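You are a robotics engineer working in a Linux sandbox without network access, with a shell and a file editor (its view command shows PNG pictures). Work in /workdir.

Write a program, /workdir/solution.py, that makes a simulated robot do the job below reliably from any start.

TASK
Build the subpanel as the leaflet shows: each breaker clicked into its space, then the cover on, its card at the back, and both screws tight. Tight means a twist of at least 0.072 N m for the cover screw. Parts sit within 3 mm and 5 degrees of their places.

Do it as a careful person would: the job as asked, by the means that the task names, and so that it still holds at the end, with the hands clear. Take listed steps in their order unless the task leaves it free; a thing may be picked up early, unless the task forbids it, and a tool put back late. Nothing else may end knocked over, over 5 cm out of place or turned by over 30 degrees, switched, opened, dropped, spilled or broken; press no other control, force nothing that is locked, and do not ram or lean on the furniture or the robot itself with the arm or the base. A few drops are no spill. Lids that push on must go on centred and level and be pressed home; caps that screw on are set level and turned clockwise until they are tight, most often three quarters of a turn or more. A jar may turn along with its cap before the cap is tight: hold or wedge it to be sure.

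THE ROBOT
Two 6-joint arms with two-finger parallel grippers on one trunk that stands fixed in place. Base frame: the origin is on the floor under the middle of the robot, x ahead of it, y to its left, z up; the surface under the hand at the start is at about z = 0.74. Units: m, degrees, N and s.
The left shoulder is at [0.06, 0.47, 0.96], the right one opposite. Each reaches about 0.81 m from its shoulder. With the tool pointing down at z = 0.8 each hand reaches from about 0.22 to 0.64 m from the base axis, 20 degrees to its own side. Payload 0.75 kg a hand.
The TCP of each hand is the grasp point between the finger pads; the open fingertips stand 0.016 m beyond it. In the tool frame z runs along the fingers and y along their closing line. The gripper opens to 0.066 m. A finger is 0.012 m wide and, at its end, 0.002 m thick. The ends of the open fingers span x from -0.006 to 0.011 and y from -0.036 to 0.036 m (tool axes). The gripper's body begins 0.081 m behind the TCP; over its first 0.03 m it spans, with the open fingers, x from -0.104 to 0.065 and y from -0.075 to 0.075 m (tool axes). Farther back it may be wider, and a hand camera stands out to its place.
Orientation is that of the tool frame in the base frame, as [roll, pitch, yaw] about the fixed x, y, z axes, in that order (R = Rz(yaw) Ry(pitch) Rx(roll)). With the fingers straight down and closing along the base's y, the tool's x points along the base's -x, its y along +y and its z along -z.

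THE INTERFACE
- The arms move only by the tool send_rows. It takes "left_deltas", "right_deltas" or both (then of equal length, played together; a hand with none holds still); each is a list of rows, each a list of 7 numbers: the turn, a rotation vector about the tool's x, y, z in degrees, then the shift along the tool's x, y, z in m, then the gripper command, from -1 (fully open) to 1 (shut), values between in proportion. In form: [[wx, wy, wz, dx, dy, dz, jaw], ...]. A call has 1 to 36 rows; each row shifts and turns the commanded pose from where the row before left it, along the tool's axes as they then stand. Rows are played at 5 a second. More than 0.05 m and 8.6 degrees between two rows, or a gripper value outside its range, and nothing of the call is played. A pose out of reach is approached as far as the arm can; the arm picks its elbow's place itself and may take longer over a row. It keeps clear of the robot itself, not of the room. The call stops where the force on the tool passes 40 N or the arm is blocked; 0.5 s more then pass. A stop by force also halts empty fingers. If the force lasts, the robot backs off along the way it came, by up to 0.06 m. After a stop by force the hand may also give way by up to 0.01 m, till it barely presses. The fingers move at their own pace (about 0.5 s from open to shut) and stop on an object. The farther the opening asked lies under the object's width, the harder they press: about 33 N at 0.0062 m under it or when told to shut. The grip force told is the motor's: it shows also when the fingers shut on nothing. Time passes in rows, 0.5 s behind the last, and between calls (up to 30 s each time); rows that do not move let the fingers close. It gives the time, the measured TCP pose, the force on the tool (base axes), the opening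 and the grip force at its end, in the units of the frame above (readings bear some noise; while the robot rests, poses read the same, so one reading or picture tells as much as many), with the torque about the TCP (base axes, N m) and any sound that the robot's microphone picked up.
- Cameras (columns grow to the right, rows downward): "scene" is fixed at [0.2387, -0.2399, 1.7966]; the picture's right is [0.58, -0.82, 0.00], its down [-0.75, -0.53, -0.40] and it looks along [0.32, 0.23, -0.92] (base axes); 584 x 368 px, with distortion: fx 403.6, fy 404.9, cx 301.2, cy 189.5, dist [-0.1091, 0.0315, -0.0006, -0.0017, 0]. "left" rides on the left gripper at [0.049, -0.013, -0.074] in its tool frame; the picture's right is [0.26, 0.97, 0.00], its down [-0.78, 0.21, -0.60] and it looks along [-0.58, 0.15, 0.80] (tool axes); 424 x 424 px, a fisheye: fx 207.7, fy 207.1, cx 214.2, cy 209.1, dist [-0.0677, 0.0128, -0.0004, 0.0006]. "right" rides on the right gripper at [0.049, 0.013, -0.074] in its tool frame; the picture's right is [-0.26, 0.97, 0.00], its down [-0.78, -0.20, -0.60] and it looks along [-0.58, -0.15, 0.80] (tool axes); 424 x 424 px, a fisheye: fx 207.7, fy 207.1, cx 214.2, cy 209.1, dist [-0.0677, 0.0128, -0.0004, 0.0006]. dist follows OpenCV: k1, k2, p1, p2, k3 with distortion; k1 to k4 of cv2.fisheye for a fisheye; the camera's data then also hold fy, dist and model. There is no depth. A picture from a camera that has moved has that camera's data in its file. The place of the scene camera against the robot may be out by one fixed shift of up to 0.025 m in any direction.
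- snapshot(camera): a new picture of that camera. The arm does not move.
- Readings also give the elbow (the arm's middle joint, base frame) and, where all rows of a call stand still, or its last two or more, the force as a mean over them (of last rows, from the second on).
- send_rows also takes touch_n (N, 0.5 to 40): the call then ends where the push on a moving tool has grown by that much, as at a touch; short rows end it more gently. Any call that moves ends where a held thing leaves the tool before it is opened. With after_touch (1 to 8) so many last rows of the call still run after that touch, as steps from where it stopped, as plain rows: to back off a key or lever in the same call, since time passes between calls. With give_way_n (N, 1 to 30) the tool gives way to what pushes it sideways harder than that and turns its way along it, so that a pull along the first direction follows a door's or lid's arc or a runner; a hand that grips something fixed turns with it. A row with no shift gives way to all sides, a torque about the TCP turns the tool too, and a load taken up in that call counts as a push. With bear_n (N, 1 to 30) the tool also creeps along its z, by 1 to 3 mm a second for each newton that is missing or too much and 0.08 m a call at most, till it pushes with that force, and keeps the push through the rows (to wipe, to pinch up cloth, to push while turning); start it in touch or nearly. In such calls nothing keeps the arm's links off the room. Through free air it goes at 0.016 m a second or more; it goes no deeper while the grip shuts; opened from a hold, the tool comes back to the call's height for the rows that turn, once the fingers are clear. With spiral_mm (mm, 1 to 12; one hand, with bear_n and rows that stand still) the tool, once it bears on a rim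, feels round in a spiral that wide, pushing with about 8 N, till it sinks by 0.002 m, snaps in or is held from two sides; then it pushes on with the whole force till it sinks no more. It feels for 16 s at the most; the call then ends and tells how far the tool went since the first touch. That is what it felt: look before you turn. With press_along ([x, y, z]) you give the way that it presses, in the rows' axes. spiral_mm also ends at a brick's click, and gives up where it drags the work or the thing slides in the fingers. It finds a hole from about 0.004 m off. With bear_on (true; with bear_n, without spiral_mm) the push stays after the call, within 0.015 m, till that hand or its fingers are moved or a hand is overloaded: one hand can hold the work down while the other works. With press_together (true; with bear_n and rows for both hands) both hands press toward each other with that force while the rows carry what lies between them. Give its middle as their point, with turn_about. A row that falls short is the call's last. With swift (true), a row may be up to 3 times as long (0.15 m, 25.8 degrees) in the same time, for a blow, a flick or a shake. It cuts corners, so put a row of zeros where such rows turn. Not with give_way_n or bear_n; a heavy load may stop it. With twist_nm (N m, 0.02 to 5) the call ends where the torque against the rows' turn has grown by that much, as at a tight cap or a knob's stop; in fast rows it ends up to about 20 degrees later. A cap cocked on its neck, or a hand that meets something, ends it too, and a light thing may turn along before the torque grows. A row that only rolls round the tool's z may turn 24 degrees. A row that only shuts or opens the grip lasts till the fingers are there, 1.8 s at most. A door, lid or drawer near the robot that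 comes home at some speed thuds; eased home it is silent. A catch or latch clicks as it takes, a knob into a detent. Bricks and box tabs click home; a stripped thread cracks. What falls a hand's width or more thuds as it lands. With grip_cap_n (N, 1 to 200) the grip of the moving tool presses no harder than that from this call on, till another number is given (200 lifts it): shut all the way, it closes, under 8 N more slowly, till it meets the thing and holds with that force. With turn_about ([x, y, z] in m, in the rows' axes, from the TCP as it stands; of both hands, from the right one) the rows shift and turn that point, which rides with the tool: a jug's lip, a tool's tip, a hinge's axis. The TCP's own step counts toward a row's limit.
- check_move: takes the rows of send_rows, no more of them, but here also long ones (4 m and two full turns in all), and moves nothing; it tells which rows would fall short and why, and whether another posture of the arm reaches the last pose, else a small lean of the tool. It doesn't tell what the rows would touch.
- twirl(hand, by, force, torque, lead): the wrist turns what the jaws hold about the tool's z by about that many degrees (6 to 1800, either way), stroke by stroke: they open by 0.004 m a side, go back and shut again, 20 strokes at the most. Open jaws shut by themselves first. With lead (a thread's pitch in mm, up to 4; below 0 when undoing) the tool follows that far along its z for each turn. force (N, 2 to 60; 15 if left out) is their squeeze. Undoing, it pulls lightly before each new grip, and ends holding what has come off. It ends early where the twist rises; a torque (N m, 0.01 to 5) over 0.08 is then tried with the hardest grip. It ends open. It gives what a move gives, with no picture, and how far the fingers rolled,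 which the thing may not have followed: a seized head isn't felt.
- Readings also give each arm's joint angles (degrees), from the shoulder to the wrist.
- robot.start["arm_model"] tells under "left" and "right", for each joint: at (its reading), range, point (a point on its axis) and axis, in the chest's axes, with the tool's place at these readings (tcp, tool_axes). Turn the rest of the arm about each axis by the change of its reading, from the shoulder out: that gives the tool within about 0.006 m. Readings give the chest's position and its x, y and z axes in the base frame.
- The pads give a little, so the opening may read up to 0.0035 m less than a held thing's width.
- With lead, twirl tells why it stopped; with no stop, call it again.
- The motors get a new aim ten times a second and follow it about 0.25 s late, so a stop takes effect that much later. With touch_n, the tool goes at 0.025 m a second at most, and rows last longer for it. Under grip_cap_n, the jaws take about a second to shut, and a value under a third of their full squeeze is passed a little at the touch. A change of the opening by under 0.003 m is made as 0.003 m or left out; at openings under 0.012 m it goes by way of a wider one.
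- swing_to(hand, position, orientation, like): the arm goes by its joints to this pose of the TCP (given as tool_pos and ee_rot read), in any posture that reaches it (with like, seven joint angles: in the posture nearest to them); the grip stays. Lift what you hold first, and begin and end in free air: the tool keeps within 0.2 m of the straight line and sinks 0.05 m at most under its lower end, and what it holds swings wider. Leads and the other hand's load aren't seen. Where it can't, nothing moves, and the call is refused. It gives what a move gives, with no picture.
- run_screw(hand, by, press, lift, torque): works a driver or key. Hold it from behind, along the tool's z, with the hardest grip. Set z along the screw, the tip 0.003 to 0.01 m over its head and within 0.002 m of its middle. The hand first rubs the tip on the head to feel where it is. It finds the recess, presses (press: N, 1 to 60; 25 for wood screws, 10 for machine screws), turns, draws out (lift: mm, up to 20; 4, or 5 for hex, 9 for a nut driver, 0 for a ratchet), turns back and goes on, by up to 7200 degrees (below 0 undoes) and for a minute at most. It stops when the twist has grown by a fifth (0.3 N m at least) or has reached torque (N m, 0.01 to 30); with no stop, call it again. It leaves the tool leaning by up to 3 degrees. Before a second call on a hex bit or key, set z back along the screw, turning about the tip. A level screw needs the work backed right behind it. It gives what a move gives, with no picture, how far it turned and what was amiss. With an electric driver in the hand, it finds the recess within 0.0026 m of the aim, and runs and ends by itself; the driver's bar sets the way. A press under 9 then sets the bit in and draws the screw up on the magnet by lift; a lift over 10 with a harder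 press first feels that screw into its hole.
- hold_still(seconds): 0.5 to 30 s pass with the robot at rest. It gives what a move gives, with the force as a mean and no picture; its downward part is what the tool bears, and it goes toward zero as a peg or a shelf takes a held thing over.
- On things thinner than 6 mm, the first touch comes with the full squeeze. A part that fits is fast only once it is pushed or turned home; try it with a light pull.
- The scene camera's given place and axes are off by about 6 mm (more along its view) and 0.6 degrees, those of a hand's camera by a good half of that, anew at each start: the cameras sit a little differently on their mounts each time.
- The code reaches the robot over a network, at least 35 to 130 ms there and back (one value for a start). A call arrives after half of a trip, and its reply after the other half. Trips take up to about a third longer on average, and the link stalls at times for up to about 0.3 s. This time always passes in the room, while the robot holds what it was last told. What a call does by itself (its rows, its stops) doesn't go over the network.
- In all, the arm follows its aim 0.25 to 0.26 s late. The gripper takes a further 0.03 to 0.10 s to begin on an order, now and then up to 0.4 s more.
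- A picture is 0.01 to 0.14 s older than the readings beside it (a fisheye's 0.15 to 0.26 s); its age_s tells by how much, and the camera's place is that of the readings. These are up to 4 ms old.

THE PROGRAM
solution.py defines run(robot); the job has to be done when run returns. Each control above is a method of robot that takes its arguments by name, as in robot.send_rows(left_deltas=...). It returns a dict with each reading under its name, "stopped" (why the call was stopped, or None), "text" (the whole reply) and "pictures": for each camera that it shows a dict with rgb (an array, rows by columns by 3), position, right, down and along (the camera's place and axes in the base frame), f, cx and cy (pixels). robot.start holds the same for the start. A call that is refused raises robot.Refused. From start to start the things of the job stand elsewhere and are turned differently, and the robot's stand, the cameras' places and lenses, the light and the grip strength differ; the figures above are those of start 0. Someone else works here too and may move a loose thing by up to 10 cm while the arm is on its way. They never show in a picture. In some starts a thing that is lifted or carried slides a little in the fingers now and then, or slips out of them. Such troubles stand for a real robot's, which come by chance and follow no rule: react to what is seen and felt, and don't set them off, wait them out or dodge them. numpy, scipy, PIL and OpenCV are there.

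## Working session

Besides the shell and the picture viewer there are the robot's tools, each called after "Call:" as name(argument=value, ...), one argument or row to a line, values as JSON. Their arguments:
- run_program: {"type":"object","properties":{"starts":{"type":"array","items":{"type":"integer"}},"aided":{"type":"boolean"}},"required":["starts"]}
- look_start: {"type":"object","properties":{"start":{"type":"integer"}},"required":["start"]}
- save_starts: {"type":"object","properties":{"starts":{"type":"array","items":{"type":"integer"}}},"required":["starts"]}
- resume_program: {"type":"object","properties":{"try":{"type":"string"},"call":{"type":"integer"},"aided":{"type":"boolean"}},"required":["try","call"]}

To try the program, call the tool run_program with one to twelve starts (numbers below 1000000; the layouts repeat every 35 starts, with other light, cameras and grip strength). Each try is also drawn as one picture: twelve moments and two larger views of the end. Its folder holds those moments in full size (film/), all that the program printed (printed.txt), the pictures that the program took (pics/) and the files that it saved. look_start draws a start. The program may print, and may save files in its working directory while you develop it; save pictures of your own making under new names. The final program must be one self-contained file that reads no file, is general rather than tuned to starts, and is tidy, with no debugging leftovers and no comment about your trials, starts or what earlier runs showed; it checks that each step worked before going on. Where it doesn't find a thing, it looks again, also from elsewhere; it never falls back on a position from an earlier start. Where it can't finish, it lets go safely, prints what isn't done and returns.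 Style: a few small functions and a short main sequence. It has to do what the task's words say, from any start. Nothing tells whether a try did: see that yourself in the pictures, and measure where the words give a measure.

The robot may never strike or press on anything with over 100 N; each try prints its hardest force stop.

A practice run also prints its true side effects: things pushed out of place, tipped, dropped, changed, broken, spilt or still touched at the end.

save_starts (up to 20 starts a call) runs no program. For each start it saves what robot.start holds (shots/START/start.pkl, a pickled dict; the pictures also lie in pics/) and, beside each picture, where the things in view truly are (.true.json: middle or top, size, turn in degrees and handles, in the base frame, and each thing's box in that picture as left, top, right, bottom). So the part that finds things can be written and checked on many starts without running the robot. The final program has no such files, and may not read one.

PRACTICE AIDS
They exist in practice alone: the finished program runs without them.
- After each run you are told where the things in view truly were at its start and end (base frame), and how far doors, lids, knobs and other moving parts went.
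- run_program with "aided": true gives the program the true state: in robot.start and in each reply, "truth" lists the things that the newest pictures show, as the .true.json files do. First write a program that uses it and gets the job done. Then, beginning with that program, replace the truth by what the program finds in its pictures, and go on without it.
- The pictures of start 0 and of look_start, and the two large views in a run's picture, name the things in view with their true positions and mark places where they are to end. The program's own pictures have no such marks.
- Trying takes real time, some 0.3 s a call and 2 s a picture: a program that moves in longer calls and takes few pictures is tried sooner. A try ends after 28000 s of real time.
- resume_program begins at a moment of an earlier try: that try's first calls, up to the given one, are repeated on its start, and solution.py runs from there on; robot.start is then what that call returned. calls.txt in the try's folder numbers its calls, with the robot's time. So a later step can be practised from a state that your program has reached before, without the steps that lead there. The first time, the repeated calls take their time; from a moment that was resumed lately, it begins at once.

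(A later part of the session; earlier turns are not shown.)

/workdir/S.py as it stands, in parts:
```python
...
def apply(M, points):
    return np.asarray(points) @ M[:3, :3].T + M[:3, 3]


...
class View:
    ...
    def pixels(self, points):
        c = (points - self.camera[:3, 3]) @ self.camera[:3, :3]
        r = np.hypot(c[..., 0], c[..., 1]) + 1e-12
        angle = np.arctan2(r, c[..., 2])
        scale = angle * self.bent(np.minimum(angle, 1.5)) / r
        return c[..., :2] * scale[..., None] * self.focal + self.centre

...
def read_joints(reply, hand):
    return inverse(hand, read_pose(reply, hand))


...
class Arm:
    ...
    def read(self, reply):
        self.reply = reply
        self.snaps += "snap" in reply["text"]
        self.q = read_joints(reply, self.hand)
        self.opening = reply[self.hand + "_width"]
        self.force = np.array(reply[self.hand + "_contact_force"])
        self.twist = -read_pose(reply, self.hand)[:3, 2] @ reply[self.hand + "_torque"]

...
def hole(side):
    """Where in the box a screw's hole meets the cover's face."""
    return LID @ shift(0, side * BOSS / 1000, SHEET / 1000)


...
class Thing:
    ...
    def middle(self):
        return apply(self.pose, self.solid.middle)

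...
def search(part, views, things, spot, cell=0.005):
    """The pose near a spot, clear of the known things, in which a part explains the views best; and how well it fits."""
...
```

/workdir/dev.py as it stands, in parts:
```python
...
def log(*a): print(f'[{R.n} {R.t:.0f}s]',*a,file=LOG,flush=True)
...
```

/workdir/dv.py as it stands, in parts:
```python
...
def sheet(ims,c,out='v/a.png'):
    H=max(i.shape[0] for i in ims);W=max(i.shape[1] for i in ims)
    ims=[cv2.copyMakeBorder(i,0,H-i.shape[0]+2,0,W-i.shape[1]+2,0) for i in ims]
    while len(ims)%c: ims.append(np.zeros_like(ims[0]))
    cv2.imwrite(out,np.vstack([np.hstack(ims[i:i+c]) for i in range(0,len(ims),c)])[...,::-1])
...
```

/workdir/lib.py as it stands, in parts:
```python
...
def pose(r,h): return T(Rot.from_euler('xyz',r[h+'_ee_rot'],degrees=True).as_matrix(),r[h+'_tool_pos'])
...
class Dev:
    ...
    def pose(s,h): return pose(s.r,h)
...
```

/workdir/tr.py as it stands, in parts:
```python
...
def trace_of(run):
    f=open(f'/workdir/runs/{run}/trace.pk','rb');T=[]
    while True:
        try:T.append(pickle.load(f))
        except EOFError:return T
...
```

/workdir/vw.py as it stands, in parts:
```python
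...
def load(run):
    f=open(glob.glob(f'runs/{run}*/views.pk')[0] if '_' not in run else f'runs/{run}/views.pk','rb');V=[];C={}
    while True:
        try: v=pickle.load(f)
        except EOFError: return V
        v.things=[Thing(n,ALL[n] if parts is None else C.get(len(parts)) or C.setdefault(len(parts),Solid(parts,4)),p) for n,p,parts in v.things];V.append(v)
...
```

Call:
run_program(
  starts=[47,82,54,89,41,76,55,90,84,49,100,65],
  aided=true,
)

```text
start 47: the program ran to its end; ended at 1808 s after 947 calls; force stops 0; side effects: none; picture: runs/050_start47/film.png
truly, at the start (base frame, m): panel cover middle [0.628, 0.336, 0.756], turned 170.0 degrees; double breaker middle [0.649, -0.295, 0.765], turned 90.0 degrees; single breaker middle [0.397, 0.133, 0.782], turned -120.0 degrees; single breaker middle [0.298, -0.157, 0.752], turned -137.0 degrees; single breaker middle [0.28, 0.065, 0.752], turned 170.0 degrees; single breaker middle [0.46, -0.329, 0.752], turned -121.0 degrees; single breaker middle [0.604, 0.173, 0.782], turned 103.0 degrees; single breaker middle [0.412, -0.486, 0.752], turned -144.0 degrees; panel screwdriver middle [0.414, -0.086, 0.755], turned -103.0 degrees; subpanel box middle [0.57, -0.05, 0.777], turned -90.0 degrees
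truly, at the end (base frame, m): panel cover middle [0.321, -0.175, 0.821], turned -93.0 degrees; double breaker middle [0.651, -0.295, 0.765], turned 93.0 degrees; single breaker middle [0.501, -0.101, 0.782], turned -75.0 degrees; single breaker middle [0.479, -0.204, 0.782], turned 60.0 degrees; single breaker middle [0.562, -0.501, 0.782], turned -136.0 degrees; single breaker middle [0.46, -0.329, 0.752], turned -121.0 degrees; single breaker middle [0.604, 0.173, 0.782], turned 103.0 degrees; single breaker middle [0.412, -0.486, 0.752], turned -144.0 degrees; cover screw middle [0.541, -0.274, 0.743], turned -171.0 degrees; cover screw middle [0.52, -0.59, 0.743], turned -40.0 degrees; cover screw holder middle [0.6, -0.38, 0.749], turned -90.0 degrees; panel screwdriver middle [0.275, -0.578, 0.755], turned 135.0 degrees; cable staple box middle [0.87, -0.57, 0.755], turned -98.0 degrees
calls 947 t 1808 cpu 48

start 82: the program ran to its end; ended at 1558 s after 1000 calls; force stops 0; side effects: sub cover is still touched; picture: runs/050_start82/film.png
truly, at the start (base frame, m): panel cover middle [0.628, 0.336, 0.756], turned 170.0 degrees; double breaker middle [0.649, -0.295, 0.765], turned 90.0 degrees; single breaker middle [0.397, 0.133, 0.782], turned -120.0 degrees; single breaker middle [0.298, -0.157, 0.752], turned -137.0 degrees; single breaker middle [0.28, 0.065, 0.752], turned 170.0 degrees; single breaker middle [0.46, -0.329, 0.752], turned -121.0 degrees; single breaker middle [0.604, 0.173, 0.782], turned 103.0 degrees; single breaker middle [0.412, -0.486, 0.752], turned -144.0 degrees; panel screwdriver middle [0.414, -0.086, 0.755], turned -103.0 degrees; subpanel box middle [0.57, -0.05, 0.777], turned -90.0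 degrees
truly, at the end (base frame, m): panel cover middle [0.319, -0.086, 0.845], turned -93.0 degrees; double breaker middle [0.649, -0.295, 0.765], turned 90.0 degrees; single breaker middle [0.397, 0.133, 0.782], turned -120.0 degrees; single breaker middle [0.3, -0.341, 0.782], turned -46.0 degrees; single breaker middle [0.364, -0.402, 0.782], turned -45.0 degrees; single breaker middle [0.46, -0.329, 0.752], turned -121.0 degrees; single breaker middle [0.604, 0.173, 0.782], turned 103.0 degrees; single breaker middle [0.412, -0.486, 0.752], turned -144.0 degrees; subpanel box middle [0.318, -0.087, 0.777], turned -93.0 degrees; cover screw holder middle [0.6, -0.38, 0.749], turned -90.0 degrees; panel screwdriver middle [0.279, -0.578, 0.755], turned 135.0 degrees
EXC RuntimeError('call cap')
calls 1001 t 1558 cpu 90

start 54: the program ran to its end; ended at 1875 s after 972 calls; force stops 0; side effects: none; picture: runs/050_start54/film.png
truly, at the start (base frame, m): panel cover middle [0.613, 0.196, 0.756], turned -65.0 degrees; double breaker middle [0.662, -0.371, 0.765], turned 144.0 degrees; single breaker middle [0.349, -0.021, 0.752], turned -89.0 degrees; single breaker middle [0.46, -0.342, 0.752], turned -92.0 degrees; single breaker middle [0.384, 0.082, 0.752], turned 115.0 degrees; single breaker middle [0.492, -0.416, 0.782], turned -90.0 degrees; single breaker middle [0.386, 0.217, 0.752], turned 179.0 degrees; single breaker middle [0.479, -0.529, 0.752], turned -151.0 degrees; panel screwdriver middle [0.435, -0.147, 0.755], turned -89.0 degrees; subpanel box middle [0.57, -0.15, 0.777], turned -90.0 degrees
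truly, at the end (base frame, m): panel cover middle [0.311, -0.173, 0.821], turned -94.0 degrees; double breaker middle [0.662, -0.371, 0.765], turned 144.0 degrees; single breaker middle [0.479, -0.158, 0.782], turned -75.0 degrees; single breaker middle [0.46, -0.342, 0.752], turned -92.0 degrees; single breaker middle [0.321, -0.5, 0.782], turned -30.0 degrees; single breaker middle [0.491, -0.416, 0.782], turned -90.0 degrees; single breaker middle [0.441, 0.242, 0.782], turned 60.0 degrees; single breaker middle [0.479, -0.529, 0.752], turned -151.0 degrees; cover screw middle [0.412, -0.583, 0.743], turned -29.0 degrees; panel screwdriver middle [0.277, -0.578, 0.755], turned 136.0 degrees; cover screw holder middle [0.611, -0.498, 0.749], turned -121.0 degrees; subpanel box middle [0.312, -0.172, 0.777], turned -93.0 degrees
calls 972 t 1874 cpu 88

start 89: the program ran to its end; ended at 1822 s after 935 calls; force stops 0; side effects: none; picture: runs/050_start89/film.png
truly, at the start (base frame, m): panel cover middle [0.613, 0.197, 0.756], turned -65.0 degrees; double breaker middle [0.662, -0.371, 0.765], turned 144.0 degrees; single breaker middle [0.349, -0.021, 0.752], turned -89.0 degrees; single breaker middle [0.46, -0.342, 0.752], turned -92.0 degrees; single breaker middle [0.384, 0.082, 0.752], turned 115.0 degrees; single breaker middle [0.492, -0.416, 0.782], turned -90.0 degrees; single breaker middle [0.386, 0.217, 0.752], turned 179.0 degrees; single breaker middle [0.479, -0.529, 0.752], turned -151.0 degrees; panel screwdriver middle [0.435, -0.146, 0.755], turned -89.0 degrees; subpanel box middle [0.57, -0.15, 0.777], turned -90.0 degrees
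truly, at the end (base frame, m): panel cover middle [0.311, -0.176, 0.821], turned -93.0 degrees; double breaker middle [0.662, -0.371, 0.765], turned 144.0 degrees; single breaker middle [0.48, -0.158, 0.782], turned -75.0 degrees; single breaker middle [0.46, -0.342, 0.752], turned -92.0 degrees; single breaker middle [0.321, -0.5, 0.782], turned -30.0 degrees; single breaker middle [0.491, -0.416, 0.782], turned -90.0 degrees; single breaker middle [0.44, 0.221, 0.782], turned 45.0 degrees; single breaker middle [0.479, -0.529, 0.752], turned -151.0 degrees; cover screw middle [0.539, -0.233, 0.743], turned -141.0 degrees; cover screw middle [0.395, -0.575, 0.743], turned 126.0 degrees; panel screwdriver middle [0.277, -0.576, 0.755], turned 135.0 degrees; cover screw holder middle [0.611, -0.497, 0.749], turned -120.0 degrees; subpanel box middle [0.312, -0.175, 0.777], turned -93.0 degrees
calls 935 t 1821 cpu 78

start 41: the program ran to its end; ended at 1803 s after 961 calls; force stops 0; side effects: none; picture: runs/050_start41/film.png
truly, at the start (base frame, m): panel cover middle [0.689, 0.294, 0.756], turned -102.0 degrees; double breaker middle [0.642, -0.28, 0.765], turned 80.0 degrees; single breaker middle [0.373, 0.123, 0.752], turned 110.0 degrees; single breaker middle [0.52, -0.252, 0.752], turned 103.0 degrees; single breaker middle [0.478, 0.249, 0.752], turned -9.0 degrees; single breaker middle [0.328, -0.194, 0.752], turned 89.0 degrees; single breaker middle [0.34, 0.293, 0.752], turned -40.0 degrees; single breaker middle [0.314, -0.357, 0.752], turned 168.0 degrees; cover screw middle [0.513, -0.333, 0.743], turned 21.0 degrees; panel screwdriver middle [0.43, -0.07, 0.755], turned -97.0 degrees; subpanel box middle [0.57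, -0.05, 0.777], turned -90.0 degrees
truly, at the end (base frame, m): panel cover middle [0.311, -0.174, 0.821], turned -92.0 degrees; double breaker middle [0.642, -0.28, 0.765], turned 80.0 degrees; single breaker middle [0.534, -0.161, 0.782], turned 150.0 degrees; single breaker middle [0.493, -0.42, 0.782], turned -75.0 degrees; single breaker middle [0.432, 0.4, 0.782], turned -15.0 degrees; single breaker middle [0.472, -0.222, 0.782], turned 60.0 degrees; single breaker middle [0.34, 0.293, 0.752], turned -40.0 degrees; single breaker middle [0.414, -0.541, 0.782], turned -91.0 degrees; cover screw middle [0.534, -0.519, 0.743], turned 28.0 degrees; cover screw holder middle [0.6, -0.38, 0.749], turned -90.0 degrees; panel screwdriver middle [0.288, -0.582, 0.755], turned -104.0 degrees; cable staple box middle [0.87, -0.57, 0.755], turned -98.0 degrees; subpanel box middle [0.312, -0.173, 0.777], turned -92.0 degrees
calls 961 t 1803 cpu 62

start 76: the program ran to its end; ended at 1977 s after 998 calls; force stops 0; side effects: none; picture: runs/050_start76/film.png
truly, at the start (base frame, m): panel cover middle [0.689, 0.294, 0.756], turned -102.0 degrees; double breaker middle [0.642, -0.28, 0.765], turned 80.0 degrees; single breaker middle [0.373, 0.123, 0.752], turned 110.0 degrees; single breaker middle [0.52, -0.252, 0.752], turned 103.0 degrees; single breaker middle [0.478, 0.249, 0.752], turned -9.0 degrees; single breaker middle [0.328, -0.194, 0.752], turned 89.0 degrees; single breaker middle [0.34, 0.293, 0.752], turned -40.0 degrees; single breaker middle [0.314, -0.357, 0.752], turned 168.0 degrees; panel screwdriver middle [0.43, -0.07, 0.755], turned -97.0 degrees; subpanel box middle [0.57, -0.05, 0.777], turned -90.0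 degrees
truly, at the end (base frame, m): panel cover middle [0.308, -0.175, 0.821], turned -93.0 degrees; double breaker middle [0.642, -0.28, 0.765], turned 80.0 degrees; single breaker middle [0.494, -0.102, 0.782], turned -76.0 degrees; single breaker middle [0.435, -0.342, 0.782], turned -45.0 degrees; single breaker middle [0.474, -0.439, 0.782], turned -76.0 degrees; single breaker middle [0.414, -0.56, 0.782], turned -90.0 degrees; cover screw middle [0.529, -0.52, 0.743], turned 42.0 degrees; cover screw middle [0.681, -0.4, 0.743], turned 92.0 degrees; cover screw holder middle [0.6, -0.38, 0.749], turned -90.0 degrees; panel screwdriver middle [0.29, -0.582, 0.755], turned -105.0 degrees; cable staple box middle [0.87, -0.57, 0.755], turned -98.0 degrees; subpanel box middle [0.309, -0.175, 0.777], turned -93.0 degrees
calls 998 t 1976 cpu 103

start 55: the program ran to its end; ended at 1795 s after 936 calls; force stops 0; side effects: none; picture: runs/050_start55/film.png
truly, at the start (base frame, m): panel cover middle [0.647, 0.319, 0.756], turned -92.0 degrees; double breaker middle [0.662, -0.231, 0.765], turned -180.0 degrees; single breaker middle [0.415, 0.198, 0.752], turned -105.0 degrees; single breaker middle [0.469, -0.204, 0.752], turned 144.0 degrees; single breaker middle [0.499, 0.324, 0.752], turned -160.0 degrees; single breaker middle [0.419, -0.282, 0.782], turned -100.0 degrees; single breaker middle [0.381, 0.388, 0.752], turned 109.0 degrees; single breaker middle [0.533, -0.324, 0.752], turned -4.0 degrees; cover screw holder middle [0.6, -0.33, 0.749], turned -90.0 degrees; panel screwdriver middle [0.424, -0.024, 0.755], turned -77.0 degrees
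truly, at the end (base frame, m): panel cover middle [0.336, -0.173, 0.821], turned -82.0 degrees; double breaker middle [0.662, -0.231, 0.765], turned -180.0 degrees; single breaker middle [0.425, 0.201, 0.782], turned 60.0 degrees; single breaker middle [0.463, -0.503, 0.782], turned -30.0 degrees; single breaker middle [0.467, -0.06, 0.782], turned 105.0 degrees; single breaker middle [0.505, -0.198, 0.782], turned -150.0 degrees; single breaker middle [0.381, 0.388, 0.752], turned 109.0 degrees; single breaker middle [0.533, -0.324, 0.752], turned -4.0 degrees; cover screw middle [0.604, -0.457, 0.743], turned 149.0 degrees; cover screw holder middle [0.6, -0.33, 0.749], turned -90.0 degrees; cable staple box middle [0.87, -0.52, 0.755], turned -98.0 degrees; panel screwdriver middle [0.307, -0.562, 0.755], turned -119.0 degrees; subpanel box middle [0.336, -0.172, 0.777], turned -82.0 degrees
calls 936 t 1794 cpu 59

start 90: the program ran to its end; ended at 1829 s after 952 calls; force stops 0; side effects: none; picture: runs/050_start90/film.png
truly, at the start (base frame, m): panel cover middle [0.647, 0.319, 0.756], turned -92.0 degrees; double breaker middle [0.662, -0.231, 0.765], turned -180.0 degrees; single breaker middle [0.415, 0.198, 0.752], turned -105.0 degrees; single breaker middle [0.469, -0.204, 0.752], turned 144.0 degrees; single breaker middle [0.499, 0.324, 0.752], turned -160.0 degrees; single breaker middle [0.419, -0.282, 0.782], turned -100.0 degrees; single breaker middle [0.381, 0.388, 0.752], turned 109.0 degrees; single breaker middle [0.533, -0.324, 0.752], turned -4.0 degrees; panel screwdriver middle [0.424, -0.024, 0.755], turned -77.0 degrees; subpanel box middle [0.57, 0.0, 0.777], turned -90.0 degrees
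truly, at the end (base frame, m): panel cover middle [0.327, -0.174, 0.821], turned -84.0 degrees; double breaker middle [0.662, -0.231, 0.765], turned -180.0 degrees; single breaker middle [0.483, -0.081, 0.782], turned 106.0 degrees; single breaker middle [0.444, -0.5, 0.782], turned -30.0 degrees; single breaker middle [0.282, 0.318, 0.782], turned -60.0 degrees; single breaker middle [0.507, -0.2, 0.782], turned -150.0 degrees; single breaker middle [0.381, 0.388, 0.752], turned 109.0 degrees; single breaker middle [0.533, -0.324, 0.752], turned -4.0 degrees; cover screw middle [0.688, -0.322, 0.743], turned -45.0 degrees; cover screw middle [0.538, -0.537, 0.743], turned -177.0 degrees; panel screwdriver middle [0.332, -0.539, 0.755], turned 75.0 degrees; cover screw holder middle [0.6, -0.33, 0.749], turned -90.0 degrees; cable staple box middle [0.87, -0.52, 0.755], turned -98.0 degrees
calls 952 t 1829 cpu 60

start 84: the program ran to its end; ended at 2002 s after 926 calls; force stops 0; side effects: none; picture: runs/050_start84/film.png
truly, at the start (base frame, m): panel cover middle [0.728, 0.271, 0.756], turned 120.0 degrees; double breaker middle [0.613, -0.309, 0.765], turned -10.0 degrees; single breaker middle [0.524, 0.134, 0.752], turned 161.0 degrees; single breaker middle [0.424, -0.26, 0.752], turned -22.0 degrees; single breaker middle [0.388, 0.065, 0.782], turned -51.0 degrees; single breaker middle [0.463, -0.37, 0.752], turned -173.0 degrees; single breaker middle [0.499, 0.286, 0.752], turned -89.0 degrees; single breaker middle [0.381, -0.515, 0.752], turned 98.0 degrees; panel screwdriver middle [0.433, -0.091, 0.755], turned -58.0 degrees; subpanel box middle [0.62, -0.1, 0.777], turned -90.0 degrees; cover screw holder middle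 [0.65, -0.43, 0.749], turned -90.0 degrees
truly, at the end (base frame, m): panel cover middle [0.324, -0.171, 0.821], turned -93.0 degrees; double breaker middle [0.613, -0.309, 0.765], turned -10.0 degrees; single breaker middle [0.364, 0.223, 0.752], turned 45.0 degrees; single breaker middle [0.488, -0.238, 0.782], turned 60.0 degrees; single breaker middle [0.505, -0.137, 0.782], turned 16.0 degrees; single breaker middle [0.463, -0.37, 0.752], turned -173.0 degrees; single breaker middle [0.305, 0.342, 0.782], turned -30.0 degrees; single breaker middle [0.381, -0.515, 0.752], turned 98.0 degrees; cover screw middle [0.534, -0.433, 0.743], turned 148.0 degrees; cover screw middle [0.529, -0.53, 0.743], turned 124.0 degrees; cover screw holder middle [0.65, -0.43, 0.749], turned -90.0 degrees; panel screwdriver middle [0.265, -0.575, 0.755], turned 120.0 degrees; cable staple box middle [0.92, -0.62, 0.755], turned -98.0 degrees; subpanel box middle [0.324, -0.17, 0.777], turned -93.0 degrees
calls 926 t 2002 cpu 142

start 49: the program ran to its end; ended at 1854 s after 977 calls; force stops 0; side effects: none; picture: runs/050_start49/film.png
truly, at the start (base frame, m): panel cover middle [0.728, 0.271, 0.756], turned 120.0 degrees; double breaker middle [0.613, -0.309, 0.765], turned -10.0 degrees; single breaker middle [0.524, 0.134, 0.752], turned 161.0 degrees; single breaker middle [0.424, -0.26, 0.752], turned -22.0 degrees; single breaker middle [0.388, 0.065, 0.782], turned -51.0 degrees; single breaker middle [0.463, -0.37, 0.752], turned -173.0 degrees; single breaker middle [0.499, 0.286, 0.752], turned -89.0 degrees; single breaker middle [0.381, -0.515, 0.752], turned 98.0 degrees; cover screw middle [0.534, -0.433, 0.743], turned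 148.0 degrees; cover screw middle [0.571, -0.392, 0.743], turned -75.0 degrees; panel screwdriver middle [0.433, -0.091, 0.755], turned -58.0 degrees
truly, at the end (base frame, m): panel cover middle [0.322, -0.175, 0.821], turned -93.0 degrees; double breaker middle [0.613, -0.309, 0.765], turned -10.0 degrees; single breaker middle [0.305, 0.322, 0.782], turned -90.0 degrees; single breaker middle [0.485, -0.239, 0.782], turned 60.0 degrees; single breaker middle [0.505, -0.138, 0.782], turned 16.0 degrees; single breaker middle [0.463, -0.37, 0.752], turned -173.0 degrees; single breaker middle [0.426, 0.282, 0.782], turned 45.0 degrees; single breaker middle [0.381, -0.515, 0.752], turned 98.0 degrees; cover screw middle [0.534, -0.433, 0.743], turned 148.0 degrees; cover screw middle [0.528, -0.54, 0.743], turned 84.0 degrees; cover screw holder middle [0.65, -0.43, 0.749], turned -90.0 degrees; panel screwdriver middle [0.264, -0.573, 0.755], turned 119.0 degrees; cable staple box middle [0.92, -0.62, 0.755], turned -98.0 degrees
calls 977 t 1854 cpu 76

start 100: the program ran to its end; ended at 1732 s after 927 calls; force stops 0; side effects: none; picture: runs/050_start100/film.png
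truly, at the start (base frame, m): panel cover middle [0.662, 0.391, 0.756], turned -78.0 degrees; double breaker middle [0.636, -0.172, 0.765], turned -100.0 degrees; single breaker middle [0.487, 0.248, 0.782], turned -63.0 degrees; single breaker middle [0.503, -0.149, 0.752], turned 96.0 degrees; single breaker middle [0.346, 0.228, 0.752], turned 153.0 degrees; single breaker middle [0.293, -0.124, 0.752], turned -95.0 degrees; single breaker middle [0.401, 0.364, 0.752], turned -26.0 degrees; single breaker middle [0.396, -0.296, 0.752], turned 2.0 degrees; cover screw middle [0.418, -0.205, 0.743], turned -155.0 degrees; panel screwdriver middle [0.418, -0.003, 0.755], turned -92.0 degrees; subpanel box middle [0.57, 0.05, 0.777], turned -90.0 degrees; cover screw holder middle [0.6, -0.28, 0.749], turned -90.0 degrees
truly, at the end (base frame, m): panel cover middle [0.323, -0.172, 0.821], turned -84.0 degrees; double breaker middle [0.636, -0.172, 0.765], turned -100.0 degrees; single breaker middle [0.456, -0.056, 0.782], turned -75.0 degrees; single breaker middle [0.497, -0.315, 0.782], turned 105.0 degrees; single breaker middle [0.397, 0.244, 0.782], turned 45.0 degrees; single breaker middle [0.497, -0.174, 0.782], turned 15.0 degrees; single breaker middle [0.355, 0.362, 0.752], turned 120.0 degrees; single breaker middle [0.519, -0.415, 0.782], turned -90.0 degrees; cover screw middle [0.394, -0.416, 0.743], turned 175.0 degrees; panel screwdriver middle [0.273, -0.492, 0.755], turned 134.0 degrees; cover screw holder middle [0.6, -0.28, 0.749], turned -90.0 degrees; subpanel box middle [0.324, -0.172, 0.777], turned -84.0 degrees
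calls 927 t 1732 cpu 61

start 65: the program ran to its end; ended at 1898 s after 932 calls; force stops 0; side effects: none; picture: runs/050_start65/film.png
truly, at the start (base frame, m): panel cover middle [0.662, 0.391, 0.756], turned -78.0 degrees; double breaker middle [0.636, -0.172, 0.765], turned -100.0 degrees; single breaker middle [0.487, 0.248, 0.782], turned -63.0 degrees; single breaker middle [0.503, -0.149, 0.752], turned 96.0 degrees; single breaker middle [0.346, 0.228, 0.752], turned 153.0 degrees; single breaker middle [0.293, -0.124, 0.752], turned -95.0 degrees; single breaker middle [0.401, 0.364, 0.752], turned -26.0 degrees; single breaker middle [0.396, -0.296, 0.752], turned 2.0 degrees; cover screw middle [0.548, -0.256, 0.743], turned -88.0 degrees; cover screw middle [0.418, -0.205, 0.743], turned -155.0 degrees; panel screwdriver middle [0.418, -0.003, 0.755], turned -92.0 degrees; subpanel box middle [0.57, 0.05, 0.777], turned -90.0 degrees; cover screw holder middle [0.6, -0.28, 0.749], turned -90.0 degrees
truly, at the end (base frame, m): panel cover middle [0.326, -0.173, 0.821], turned -83.0 degrees; double breaker middle [0.636, -0.172, 0.765], turned -100.0 degrees; single breaker middle [0.457, -0.059, 0.782], turned -74.0 degrees; single breaker middle [0.52, -0.395, 0.782], turned 105.0 degrees; single breaker middle [0.397, 0.244, 0.782], turned 45.0 degrees; single breaker middle [0.539, -0.496, 0.782], turned -30.0 degrees; single breaker middle [0.355, 0.384, 0.752], turned -150.0 degrees; single breaker middle [0.497, -0.155, 0.782], turned -104.0 degrees; cover screw middle [0.409, -0.395, 0.743], turned 115.0 degrees; cover screw middle [0.424, -0.499, 0.743], turned -170.0 degrees; panel screwdriver middle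 [0.218, -0.456, 0.751], turned 66.0 degrees; cover screw holder middle [0.6, -0.28, 0.749], turned -90.0 degrees; subpanel box middle [0.326, -0.172, 0.777], turned -83.0 degrees
calls 932 t 1898 cpu 106
```

```bash
cd /workdir; for d in runs/050_*; do echo "${d#runs/050_start}: $(grep -E "TRIAL|SETBACK" $d/log.txt | sed -E 's/^\[[0-9]+ [0-9]+s\] //; s/TRIAL (-?1) ([0-9]) (T|F)[a-z]+ calls [0-9]+ z ([-0-9.]+) true \[\(?([0-9]*),? ?([0-9]*).*/\1.\2\3(\4,\5)/; s/SETBACK (.{0,26}).*/[\1]/' | tr '\n' ' ' | cut -c1-620)"; done
```

```text
100: -1.0F(-1.1,3) -1.1F(-0.8,3) -1.2F(-3.1,2) -1.3F(-1.4,3) -1.4F(-2.9,3) -1.5F(-3.5,5) -1.6F(-1.9,8) 1.0F(-1.3,1) 1.1F(-1.2,3) 1.2T(-8.4,3) -1.0F(-0.4,2) -1.1F(-2.7,3) -1.2F(-2.8,3) -1.3F(-0.9,3) -1.4T(-8.7,6) 
41: -1.0F(-2.6,2) -1.1T(-8.9,3) 1.0F(-1.7,1) 1.1F(0.3,1) 1.2F(-1.6,2) 1.3F(-2.0,2) 1.4T(-11.2,2) -1.0F(-0.2,2) -1.1F(-2.4,3) -1.2F(-2.5,2) -1.3F(-3.3,5) -1.4T(-8.7,5) 1.0T(-9.5,2) -1.0F(-2.2,3) -1.1T(-8.8,4) 
47: -1.0F(-2.5,3) -1.1F(-2.6,7) -1.2T(-7.5,5) 1.0T(-10.4,2) -1.0T(-10.1,5) 1.0T(-8.7,4) -1.0F(-0.9,1) -1.1F(-2.9,6) -1.2T(-6.1,11) 1.0F(-1.8,2) 1.1T(-8.5,1) -1.0T(-10.5,4) 1.0T(-7.7,2) -1.0T(-10.0,4) 
49: -1.0F(-4.0,2) -1.1T(-8.0,6) 1.0F(-0.8,1) 1.1F(-0.9,2) 1.2F(-1.1,2) 1.3F(-1.0,2) 1.4F(-3.0,2) 1.5F(-0.9,2) 1.6F(-3.3,0) -1.0F(-0.9,2) -1.1F(-1.4,2) -1.2F(-1.7,4) -1.3F(-1.7,4) -1.4F(-3.7,8) -1.5F(-2.2,9) -1.6F(-2.7,11) 
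54: -1.0F(-4.7,4) -1.1T(-6.3,9) [the screw is not in the fi] [the yellow is not where it] 1.0T(-9.7,3) -1.0F(-1.9,2) -1.1F(-0.5,3) -1.2F(-1.9,11) -1.3F(-2.8,17) -1.4T(-8.6,50) 1.0F(2.7,8) 1.1T(-8.6,8) 
55: -1.0T(-9.1,3) 1.0T(-10.4,1) -1.0F(-2.2,4) -1.1F(-2.5,6) -1.2F(-1.7,8) -1.3T(-5.7,31) 1.0T(-8.9,3) -1.0F(-2.4,2) -1.1F(-2.7,6) -1.2F(-1.5,4) -1.3F(-1.4,5) -1.4F(-1.9,7) -1.5F(-4.5,9) -1.6F(-1.9,10) 
65: [the right arm was stopped ] -1.0T(-9.4,2) 1.0T(-6.8,3) -1.0T(-9.3,3) 
76: [the cover cannot be taken] -1.0F(-2.2,3) -1.1T(-9.1,4) 1.0F(-1.4,1) 1.1F(-1.2,2) 1.2F(-2.3,3) 1.3T(-7.3,1) 
82: [the right arm was stopped ] [the cover does not go down] 
84: [the cover cannot be taken] -1.0F(-2.4,6) -1.1F(-2.6,7) -1.2T(-8.1,43) 1.0T(-12.1,1) 
89: -1.0F(-4.4,1) -1.1F(-4.1,5) -1.2F(-3.1,4) -1.3F(-2.9,7) -1.4T(-5.8,21) [the screw is not where it ] 1.0T(-8.1,2) -1.0T(-6.0,8) 1.0F(-0.5,1) 1.1F(-2.9,2) 1.2T(-7.0,1) -1.0F(-1.9,2) -1.1F(-1.9,3) -1.2F(-1.1,4) -1.3T(-6.8,35) 
90: -1.0F(-2.8,2) -1.1F(-3.2,4) -1.2T(-7.7,4) 1.0F(0.2,1) 1.1T(-10.6,1) -1.0T(-9.2,3) 1.0T(-9.4,2) -1.0F(-1.9,2) -1.1F(-2.5,2) -1.2T(-9.6,3) 1.0T(-9.5,2) -1.0T(-8.6,2) 
```

```bash
cd /workdir && for a in "54 -1 [234] " "55 -1 [23] " "84 -1 [012] " "89 -1 3 "; do set -- $a; echo == $1; grep -B2 -E "TRIAL $2 $3 " runs/050_start$1/log.txt | grep -E "feel|TRIAL" | cut -d' ' -f3- | cut -c1-260 | head -6; done; python3 - <<'E'
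import re,glob,numpy as np
TAPS=np.array([(0, 0), (1, 0), (-1, 0), (0.4, 1.4), (-0.4, -1.4), (1.7, -0.6), (-1.7, 0.6)])
R={-1:[],1:[]}
for f in glob.glob('runs/050*/log.txt'):
    L=open(f).read().split('\n')
    for i,l in enumerate(L):
        m=re.search(r'TRIAL (-?1) (\d) (\w+) .*true \[\((\d+)',l)
        if m:
            fl=[x for x in L[i-3:i] if 'feel' in x][-1];P=np.array([[float(v) for v in t.strip('*').split(',')] for t in re.findall(r'-?\d+\.\d,-?\d+\.\d,-?\d+\.\d\*?',fl)])
            if not len(P): continue
            k=np.argmin(abs(P[:,2]-0.5));first=[j for j,t in enumerate(re.findall(r'-?\d+\.\d,-?\d+\.\d,-?\d+\.\d\*?',fl)) if '*' in t and P[j,2]<3.5]
            R[int(m[1])].append((*(P[k,:2]+TAPS[int(m[2])]),m[3]=='True' and int(m[4])<15,P[first[0],2] if first else -9,P[-1,2],int(m[2])))
for s in R:
    A=np.array(R[s],float);ok=A[:,2]>0
    print(s,len(A),ok.sum(),'ok mean',A[ok,:2].mean(0).round(2),'sd',A[ok,:2].std(0).round(2),'first-tap mean',A[A[:,5]==0,:2].mean(0).round(2),A[A[:,5]==0,:2].std(0).round(2))
    print(' first stall of ok',np.sort(A[ok,3]));print(' end of failed',np.histogram(A[~ok,4],np.arange(-6,3,.5))[0])
E
```

```text
== 54
  feel -1.2,-3.2,7.5 -1.0,-2.9,7.3* -0.8,-2.4,6.3 -1.1,-2.7,5.6 -1.1,-2.6,5.5* -1.1,-2.2,5.3* -0.6,-1.5,4.6 -0.3,-1.1,3.8 0.3,-0.5,1.3 0.5,0.3,0.1 1.8,0.9,-0.3* 2.9,0.6,-0.8 2.9,0.6,-0.8* 3.4,0.9,-1.2* 4.0,0.9,-1.6* [-0.1  2.7  6.7]
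TRIAL -1 2 False calls 20 z -1.9 true [(11, 827)] 0.0079
  feel -1.9,-2.0,5.9 -1.9,-1.6,5.4 -1.7,-1.5,5.3* -1.5,-1.4,5.2* -1.4,-1.3,5.1* -1.0,-0.3,2.7 -0.9,0.1,0.8 0.0,2.0,-1.3 0.2,2.2,-1.8* 0.8,2.8,-2.1* 2.2,2.9,-2.6* [-2.1 -0.3  7.7]
TRIAL -1 3 False calls 17 z -2.8 true [(17, 827)] 0.0079
  feel -1.5,-2.1,4.9 -1.6,-2.0,4.1 -1.6,-1.9,3.6 -1.5,-1.3,1.8 -1.4,-1.5,1.4* -1.0,-0.7,-0.5 -1.0,-0.6,-0.9* -0.7,-0.1,-2.2 -0.7,-0.1,-2.2* 0.3,0.4,-2.7* 1.5,0.2,-3.7 1.4,0.1,-3.8* 2.6,0.1,-5.0 3.0,0.5,-5.5* 3.2,1.8,-8.0 [-2.4  1.2  4.5]
TRIAL -1 4 True calls 21 z -8.6 true [(50, 824)] 0.0079
== 55
  feel -1.2,-3.0,8.0* -1.1,-2.8,7.8* -1.1,-3.0,7.7* -1.2,-1.6,5.6 -0.8,-1.2,4.4 -0.8,-1.1,4.1* -0.6,-1.0,3.6* 0.2,0.8,0.6 0.1,1.0,-0.4 0.2,1.0,-0.5* 1.4,0.4,-0.9* 2.0,0.6,-1.3* [-1.1 -1.   8. ]
TRIAL -1 2 False calls 17 z -1.7 true [(8, 827)] 0.0078
  feel -1.2,-2.7,6.7 -1.2,-2.7,6.2 -1.0,-2.4,5.9* -1.0,-2.3,5.7* -0.9,-2.1,5.5* -0.6,-1.6,4.6 -0.5,-1.5,4.4* 0.0,0.0,1.3 0.5,0.9,-0.4 0.2,1.4,-1.3 0.8,1.4,-1.5* 1.9,1.6,-1.6* 2.7,1.3,-2.1 2.8,1.3,-2.1* 3.6,1.7,-2.5* 3.9,1.4,-3.5 4.0,1.4,-3.5* 5.3,1.8,-4.5 5.5,
TRIAL -1 3 True calls 25 z -5.7 true [(31, 826)] 0.0078
  feel -1.3,-2.9,8.0* -2.1,-3.0,6.7 -2.0,-2.5,6.0 -2.0,-2.4,5.8* -1.8,-1.5,4.3 -0.9,-0.4,2.0 -0.6,0.0,1.3 -0.4,0.4,0.5 -0.8,0.1,-0.2 -0.7,0.3,-0.4* 0.3,0.8,-0.8* 1.0,0.2,-1.0* [-1.1 -1.1  6.4]
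TRIAL -1 2 False calls 18 z -1.5 true [(4, 827)] 0.0078
== 84
  feel 0.1,0.7,3.4 0.5,0.0,2.4 0.3,-0.4,1.7 0.7,-0.9,0.3 1.8,-0.8,-0.1* 2.4,-2.0,-1.8 2.6,-1.9,-1.8* 3.2,-1.9,-1.9* 3.8,-1.6,-2.4* [-2.5 -1.2 11.8]
TRIAL -1 0 False calls 14 z -2.4 true [(6, 825)] 0.0078
  feel -1.1,3.3,8.0* -1.0,3.2,7.2 -1.0,3.0,6.8* -0.6,1.6,5.1 -0.4,1.4,4.3 -0.5,1.3,4.2* 0.1,0.2,2.7 -0.0,-0.3,2.1 0.4,-0.5,1.0 0.5,-1.2,-0.8 1.0,-1.3,-1.3 0.9,-1.3,-1.8* 1.2,-1.4,-1.9* 1.9,-1.3,-2.2* [-0.6 -0.2  7.1]
TRIAL -1 1 False calls 22 z -2.6 true [(7, 825)] 0.0078
  feel -1.9,2.9,7.1* -2.0,2.4,6.0 -2.0,2.3,5.6* -2.0,2.2,5.3* -2.0,2.1,5.2* -1.7,1.9,4.4 -1.7,1.8,3.9* -1.4,1.0,2.3 -1.4,0.4,1.1 -0.5,-1.1,-0.3 -0.3,-0.9,-0.4* 0.9,-0.1,-0.9 0.8,0.0,-1.0* 1.9,0.6,-1.4* 3.1,0.2,-2.5 3.2,0.3,-2.6* 4.2,-0.5,-3.6 4.3,-0.5,-3.6* 4.
TRIAL -1 2 True calls 28 z -8.1 true [(43, 825)] 0.0076
== 89
  feel -1.1,-2.6,7.1* -0.9,-2.0,5.6 -0.1,-1.5,4.4 0.2,-1.4,3.3 -0.0,-0.7,2.1 0.3,-0.4,1.5 0.7,-0.2,1.3* 1.1,0.8,-0.4 1.0,0.9,-0.9 1.3,1.0,-0.9* 1.4,2.0,-2.1 1.4,2.0,-2.5* 2.1,2.2,-2.5* 2.5,2.2,-2.8* [-1.7  0.5  5.4]
TRIAL -1 3 False calls 19 z -2.9 true [(7, 827)] 0.0079
  feel -0.1,-2.0,5.8 1.0,-0.5,3.2 1.9,0.9,1.4 1.8,1.7,-0.4 1.9,1.6,-0.5* 3.1,1.5,-0.4* 3.6,2.1,-1.1 4.5,2.4,-1.1* 4.7,2.2,-1.3* 5.4,2.2,-2.2 5.5,2.2,-2.3* 6.8,3.1,-3.0 6.7,3.1,-3.2* 7.2,3.4,-4.2 7.2,3.5,-4.3* 9.3,4.7,-6.4 [-3.8  3.5 11.6]
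TRIAL -1 3 True calls 22 z -6.8 true [(35, 826)] 0.0078
-1 83 20 ok mean [0.3  0.14] sd [1.02 0.72] first-tap mean [0.41 0.6 ] [0.94 0.52]
 first stall of ok [-9.  -9.  -2.8 -2.6 -2.2 -2.2 -2.  -1.9 -1.6 -1.  -0.8 -0.5  0.5  1.3
  1.8  2.1  2.4  2.6  2.7  3.3]
 end of failed [ 2  0  0  4  2  2 13  9 14  4  7  3  0  0  0  0  0]
1 40 19 ok mean [ 0.14 -0.13] sd [0.74 0.66] first-tap mean [-0.06 -0.1 ] [0.69 0.84]
 first stall of ok [-9.  -4.3 -2.6 -2.6 -2.3 -2.1 -1.3 -1.  -0.7 -0.4 -0.4  0.3  1.9  2.1
  2.1  2.4  2.6  2.9  3. ]
 end of failed [0 0 0 0 0 1 2 0 4 5 5 1 2 0 0 0 0]
```

```bash
cd /workdir && export OMP_NUM_THREADS=1; rm -f v/a.png; cat > t_hv.py <<'E'
from vw import *
import re
ims=[]
for s,want in (('49',2),('100',2),('47',2),('90',2),('55',2),('65',2)):
    V=load('050_start'+s);L=open(f'runs/050_start{s}/log.txt').read().split('\n');n=0
    for i,l in enumerate(L):
        m=re.search(r'TRIAL (-?1) 0 (\w+)',l)
        if m and n<want:
            n+=1;c=[x for x in L[:i] if 'confirm box' in x][-1];v=V[int(re.search(r' v(\d+)',c)[1])]
            sc=[t for t in v.things if t.name=='screw' and t.middle[2]>.8][0];box=v.things[0]
            H=36;K=4;u=np.round(v.pixels(sc.middle)).astype(int)
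            im=cv2.resize((255*(v.rgb[u[1]-H:u[1]+H,u[0]-H:u[0]+H]/255.)**.8).astype(np.uint8),None,fx=K,fy=K,interpolation=cv2.INTER_CUBIC)
            a=np.radians(np.arange(0,360,20));ring=lambda r,z:np.c_[r*np.cos(a),r*np.sin(a),z+0*a]/1000
            sq=np.array([(x,y,0) for x in(-3.2,3.2) for y in (-3.2,3.2)])/1000
            for P,col in ((apply(sc.pose,ring(4.3,22)),(0,255,0)),(apply(sc.pose,ring(2,0)),(255,0,0)),(apply(box.pose@hole(int(m[1])),sq),(0,255,255))):
                for p in v.pixels(P): cv2.circle(im,tuple(np.round((p-u+H+.5)*K-.5).astype(int).tolist()),1,col,-1)
            cv2.putText(im,f'{s} {m[1]} {m[2]}',(3,14),0,.5,(255,255,0));ims.append(im)
sheet(ims,4)
E
python3 t_hv.py
```

```text
(no output)
```

View /workdir/v/a.png

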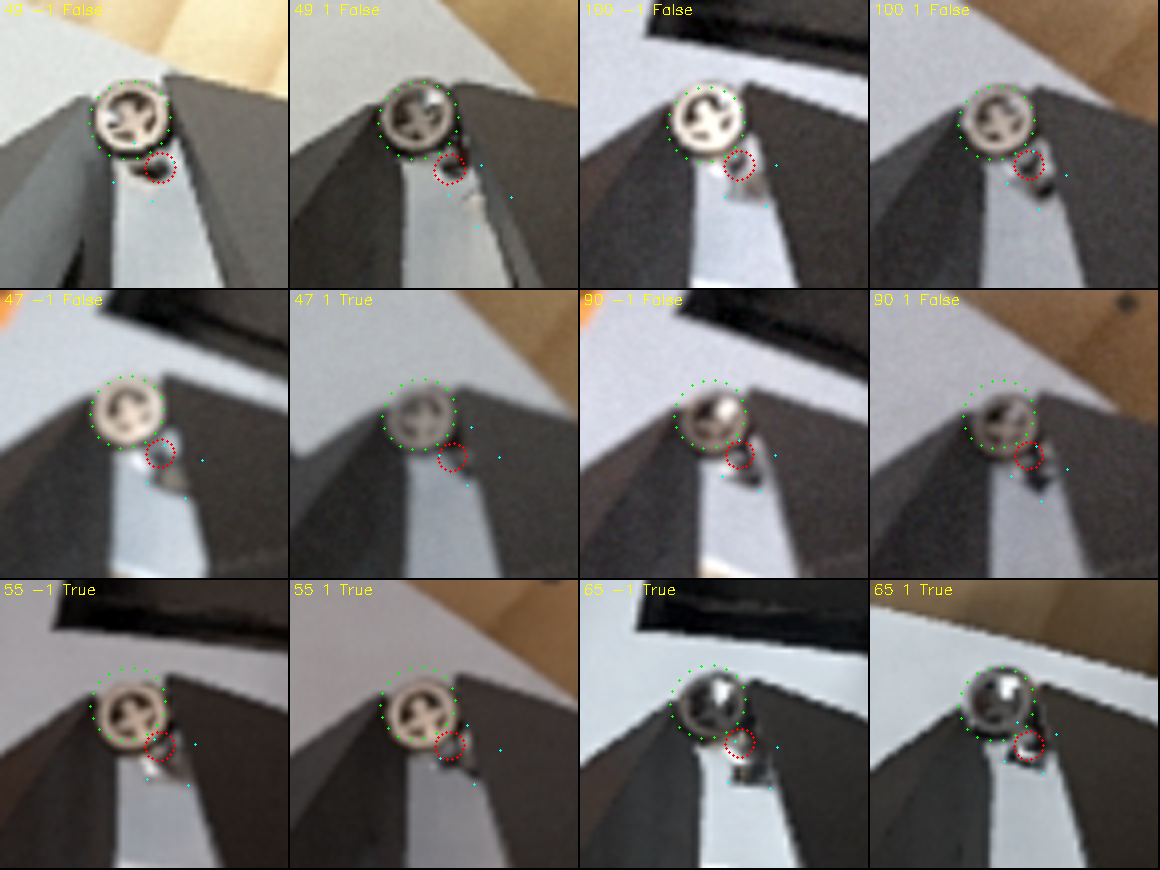

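```bash
cd /workdir && export OMP_NUM_THREADS=1; cat tr.py; python3 - <<'E'
from tr import *
from dev import *
import re
for s,k in (('55',3),('55',1),('47',0),('47',3),('100',1),('100',8)):
    T={t[0]:t for t in trace_of('050_start'+s)}
    L=[l for l in open(f'runs/050_start{s}/log.txt') if 'feel' in l];l=L[k];n=int(l[1:].split()[0]);m=len(re.findall(r'-?\d+\.\d,-?\d+\.\d,-?\d+\.\d',l))
    out=[]
    for j in range(n-m,n+1):
        q=read_joints(T[j][3],'right');c=dict(T[j+1][4])['right']
        out.append('%.2f/%.2f/%.1f%s'%(q[1]-read_joints(T[n-m][3],'right')[1],c[1]-q[1],(q-read_joints(T[n-m][3],'right'))[4],'w' if len(T[j][2].get('right_deltas',[]))>6 else ''))
    print(s,k,*out)
E
```

```text
from S import *
import pickle,re,glob
np.set_printoptions(precision=3,suppress=True,linewidth=200)
def trace_of(run):
    f=open(f'/workdir/runs/{run}/trace.pk','rb');T=[]
    while True:
        try:T.append(pickle.load(f))
        except EOFError:return T
def rows_frames(e):
    n,k,a,r,cmd=e
    hand='left' if 'left_deltas' in a else 'right'
    if not cmd: return hand,None
    M=forward(hand,dict(cmd)[hand]);F=[]
    for row in a[hand+'_deltas']:
        M=M@frame(turn(row[:3]),row[3:6]);F.append(M)
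    return hand,F
55 3 0.00/-0.45/0.0 0.09/-0.29/0.0 0.16/-0.22/0.1 0.15/-0.07/0.0 0.46/-0.33/0.0 0.54/-0.10/-0.0 0.88/-0.30/-0.0 1.30/-0.39/0.1 1.42/-0.08/0.2 1.79/-0.28/0.3w 1.86/0.04/0.4 2.02/-0.00/0.6w 2.14/0.10/0.6w
55 1 0.00/-0.81/0.0 0.08/-0.64/-0.1 0.14/-0.63/-0.1 0.40/-0.76/-0.1w 0.41/-0.51/-0.1 0.84/-0.87/0.1w 0.84/-0.45/0.1 1.03/-0.57/-0.1w 1.11/-0.46/-0.1 1.49/-0.70/-0.2w
47 0 0.00/-0.08/0.0 0.56/-0.39/0.0 1.31/-0.58/-0.1 1.72/-0.24/-0.0 2.20/-0.31/-0.3 2.26/0.11/-0.2 2.55/-0.06/0.3w 2.73/0.12/0.4w
47 3 0.00/-0.03/0.0 0.17/0.04/-0.1 0.32/0.08/-0.1 0.51/0.02/-0.1 0.99/-0.26/0.2 1.18/0.03/-0.2 1.24/0.16/-0.1 1.86/-0.35/0.1w 2.03/0.11/0.1
100 1 0.00/-0.43/0.0 0.06/-0.24/0.1 0.09/-0.15/0.1 0.27/-0.24/-0.0 0.40/-0.19/-0.0 0.52/-0.19/-0.1 0.60/-0.14/-0.1 1.00/-0.40/-0.1w 1.19/-0.20/-0.1 1.22/-0.03/-0.1 1.33/-0.06/0.2w 1.43/0.02/0.3w
100 8 0.00/-0.37/0.0 0.22/-0.33/0.0 0.40/-0.30/-0.0 0.58/-0.29/0.0 0.64/-0.18/0.1 0.81/-0.23/0.2w 0.82/-0.01/0.1w
```

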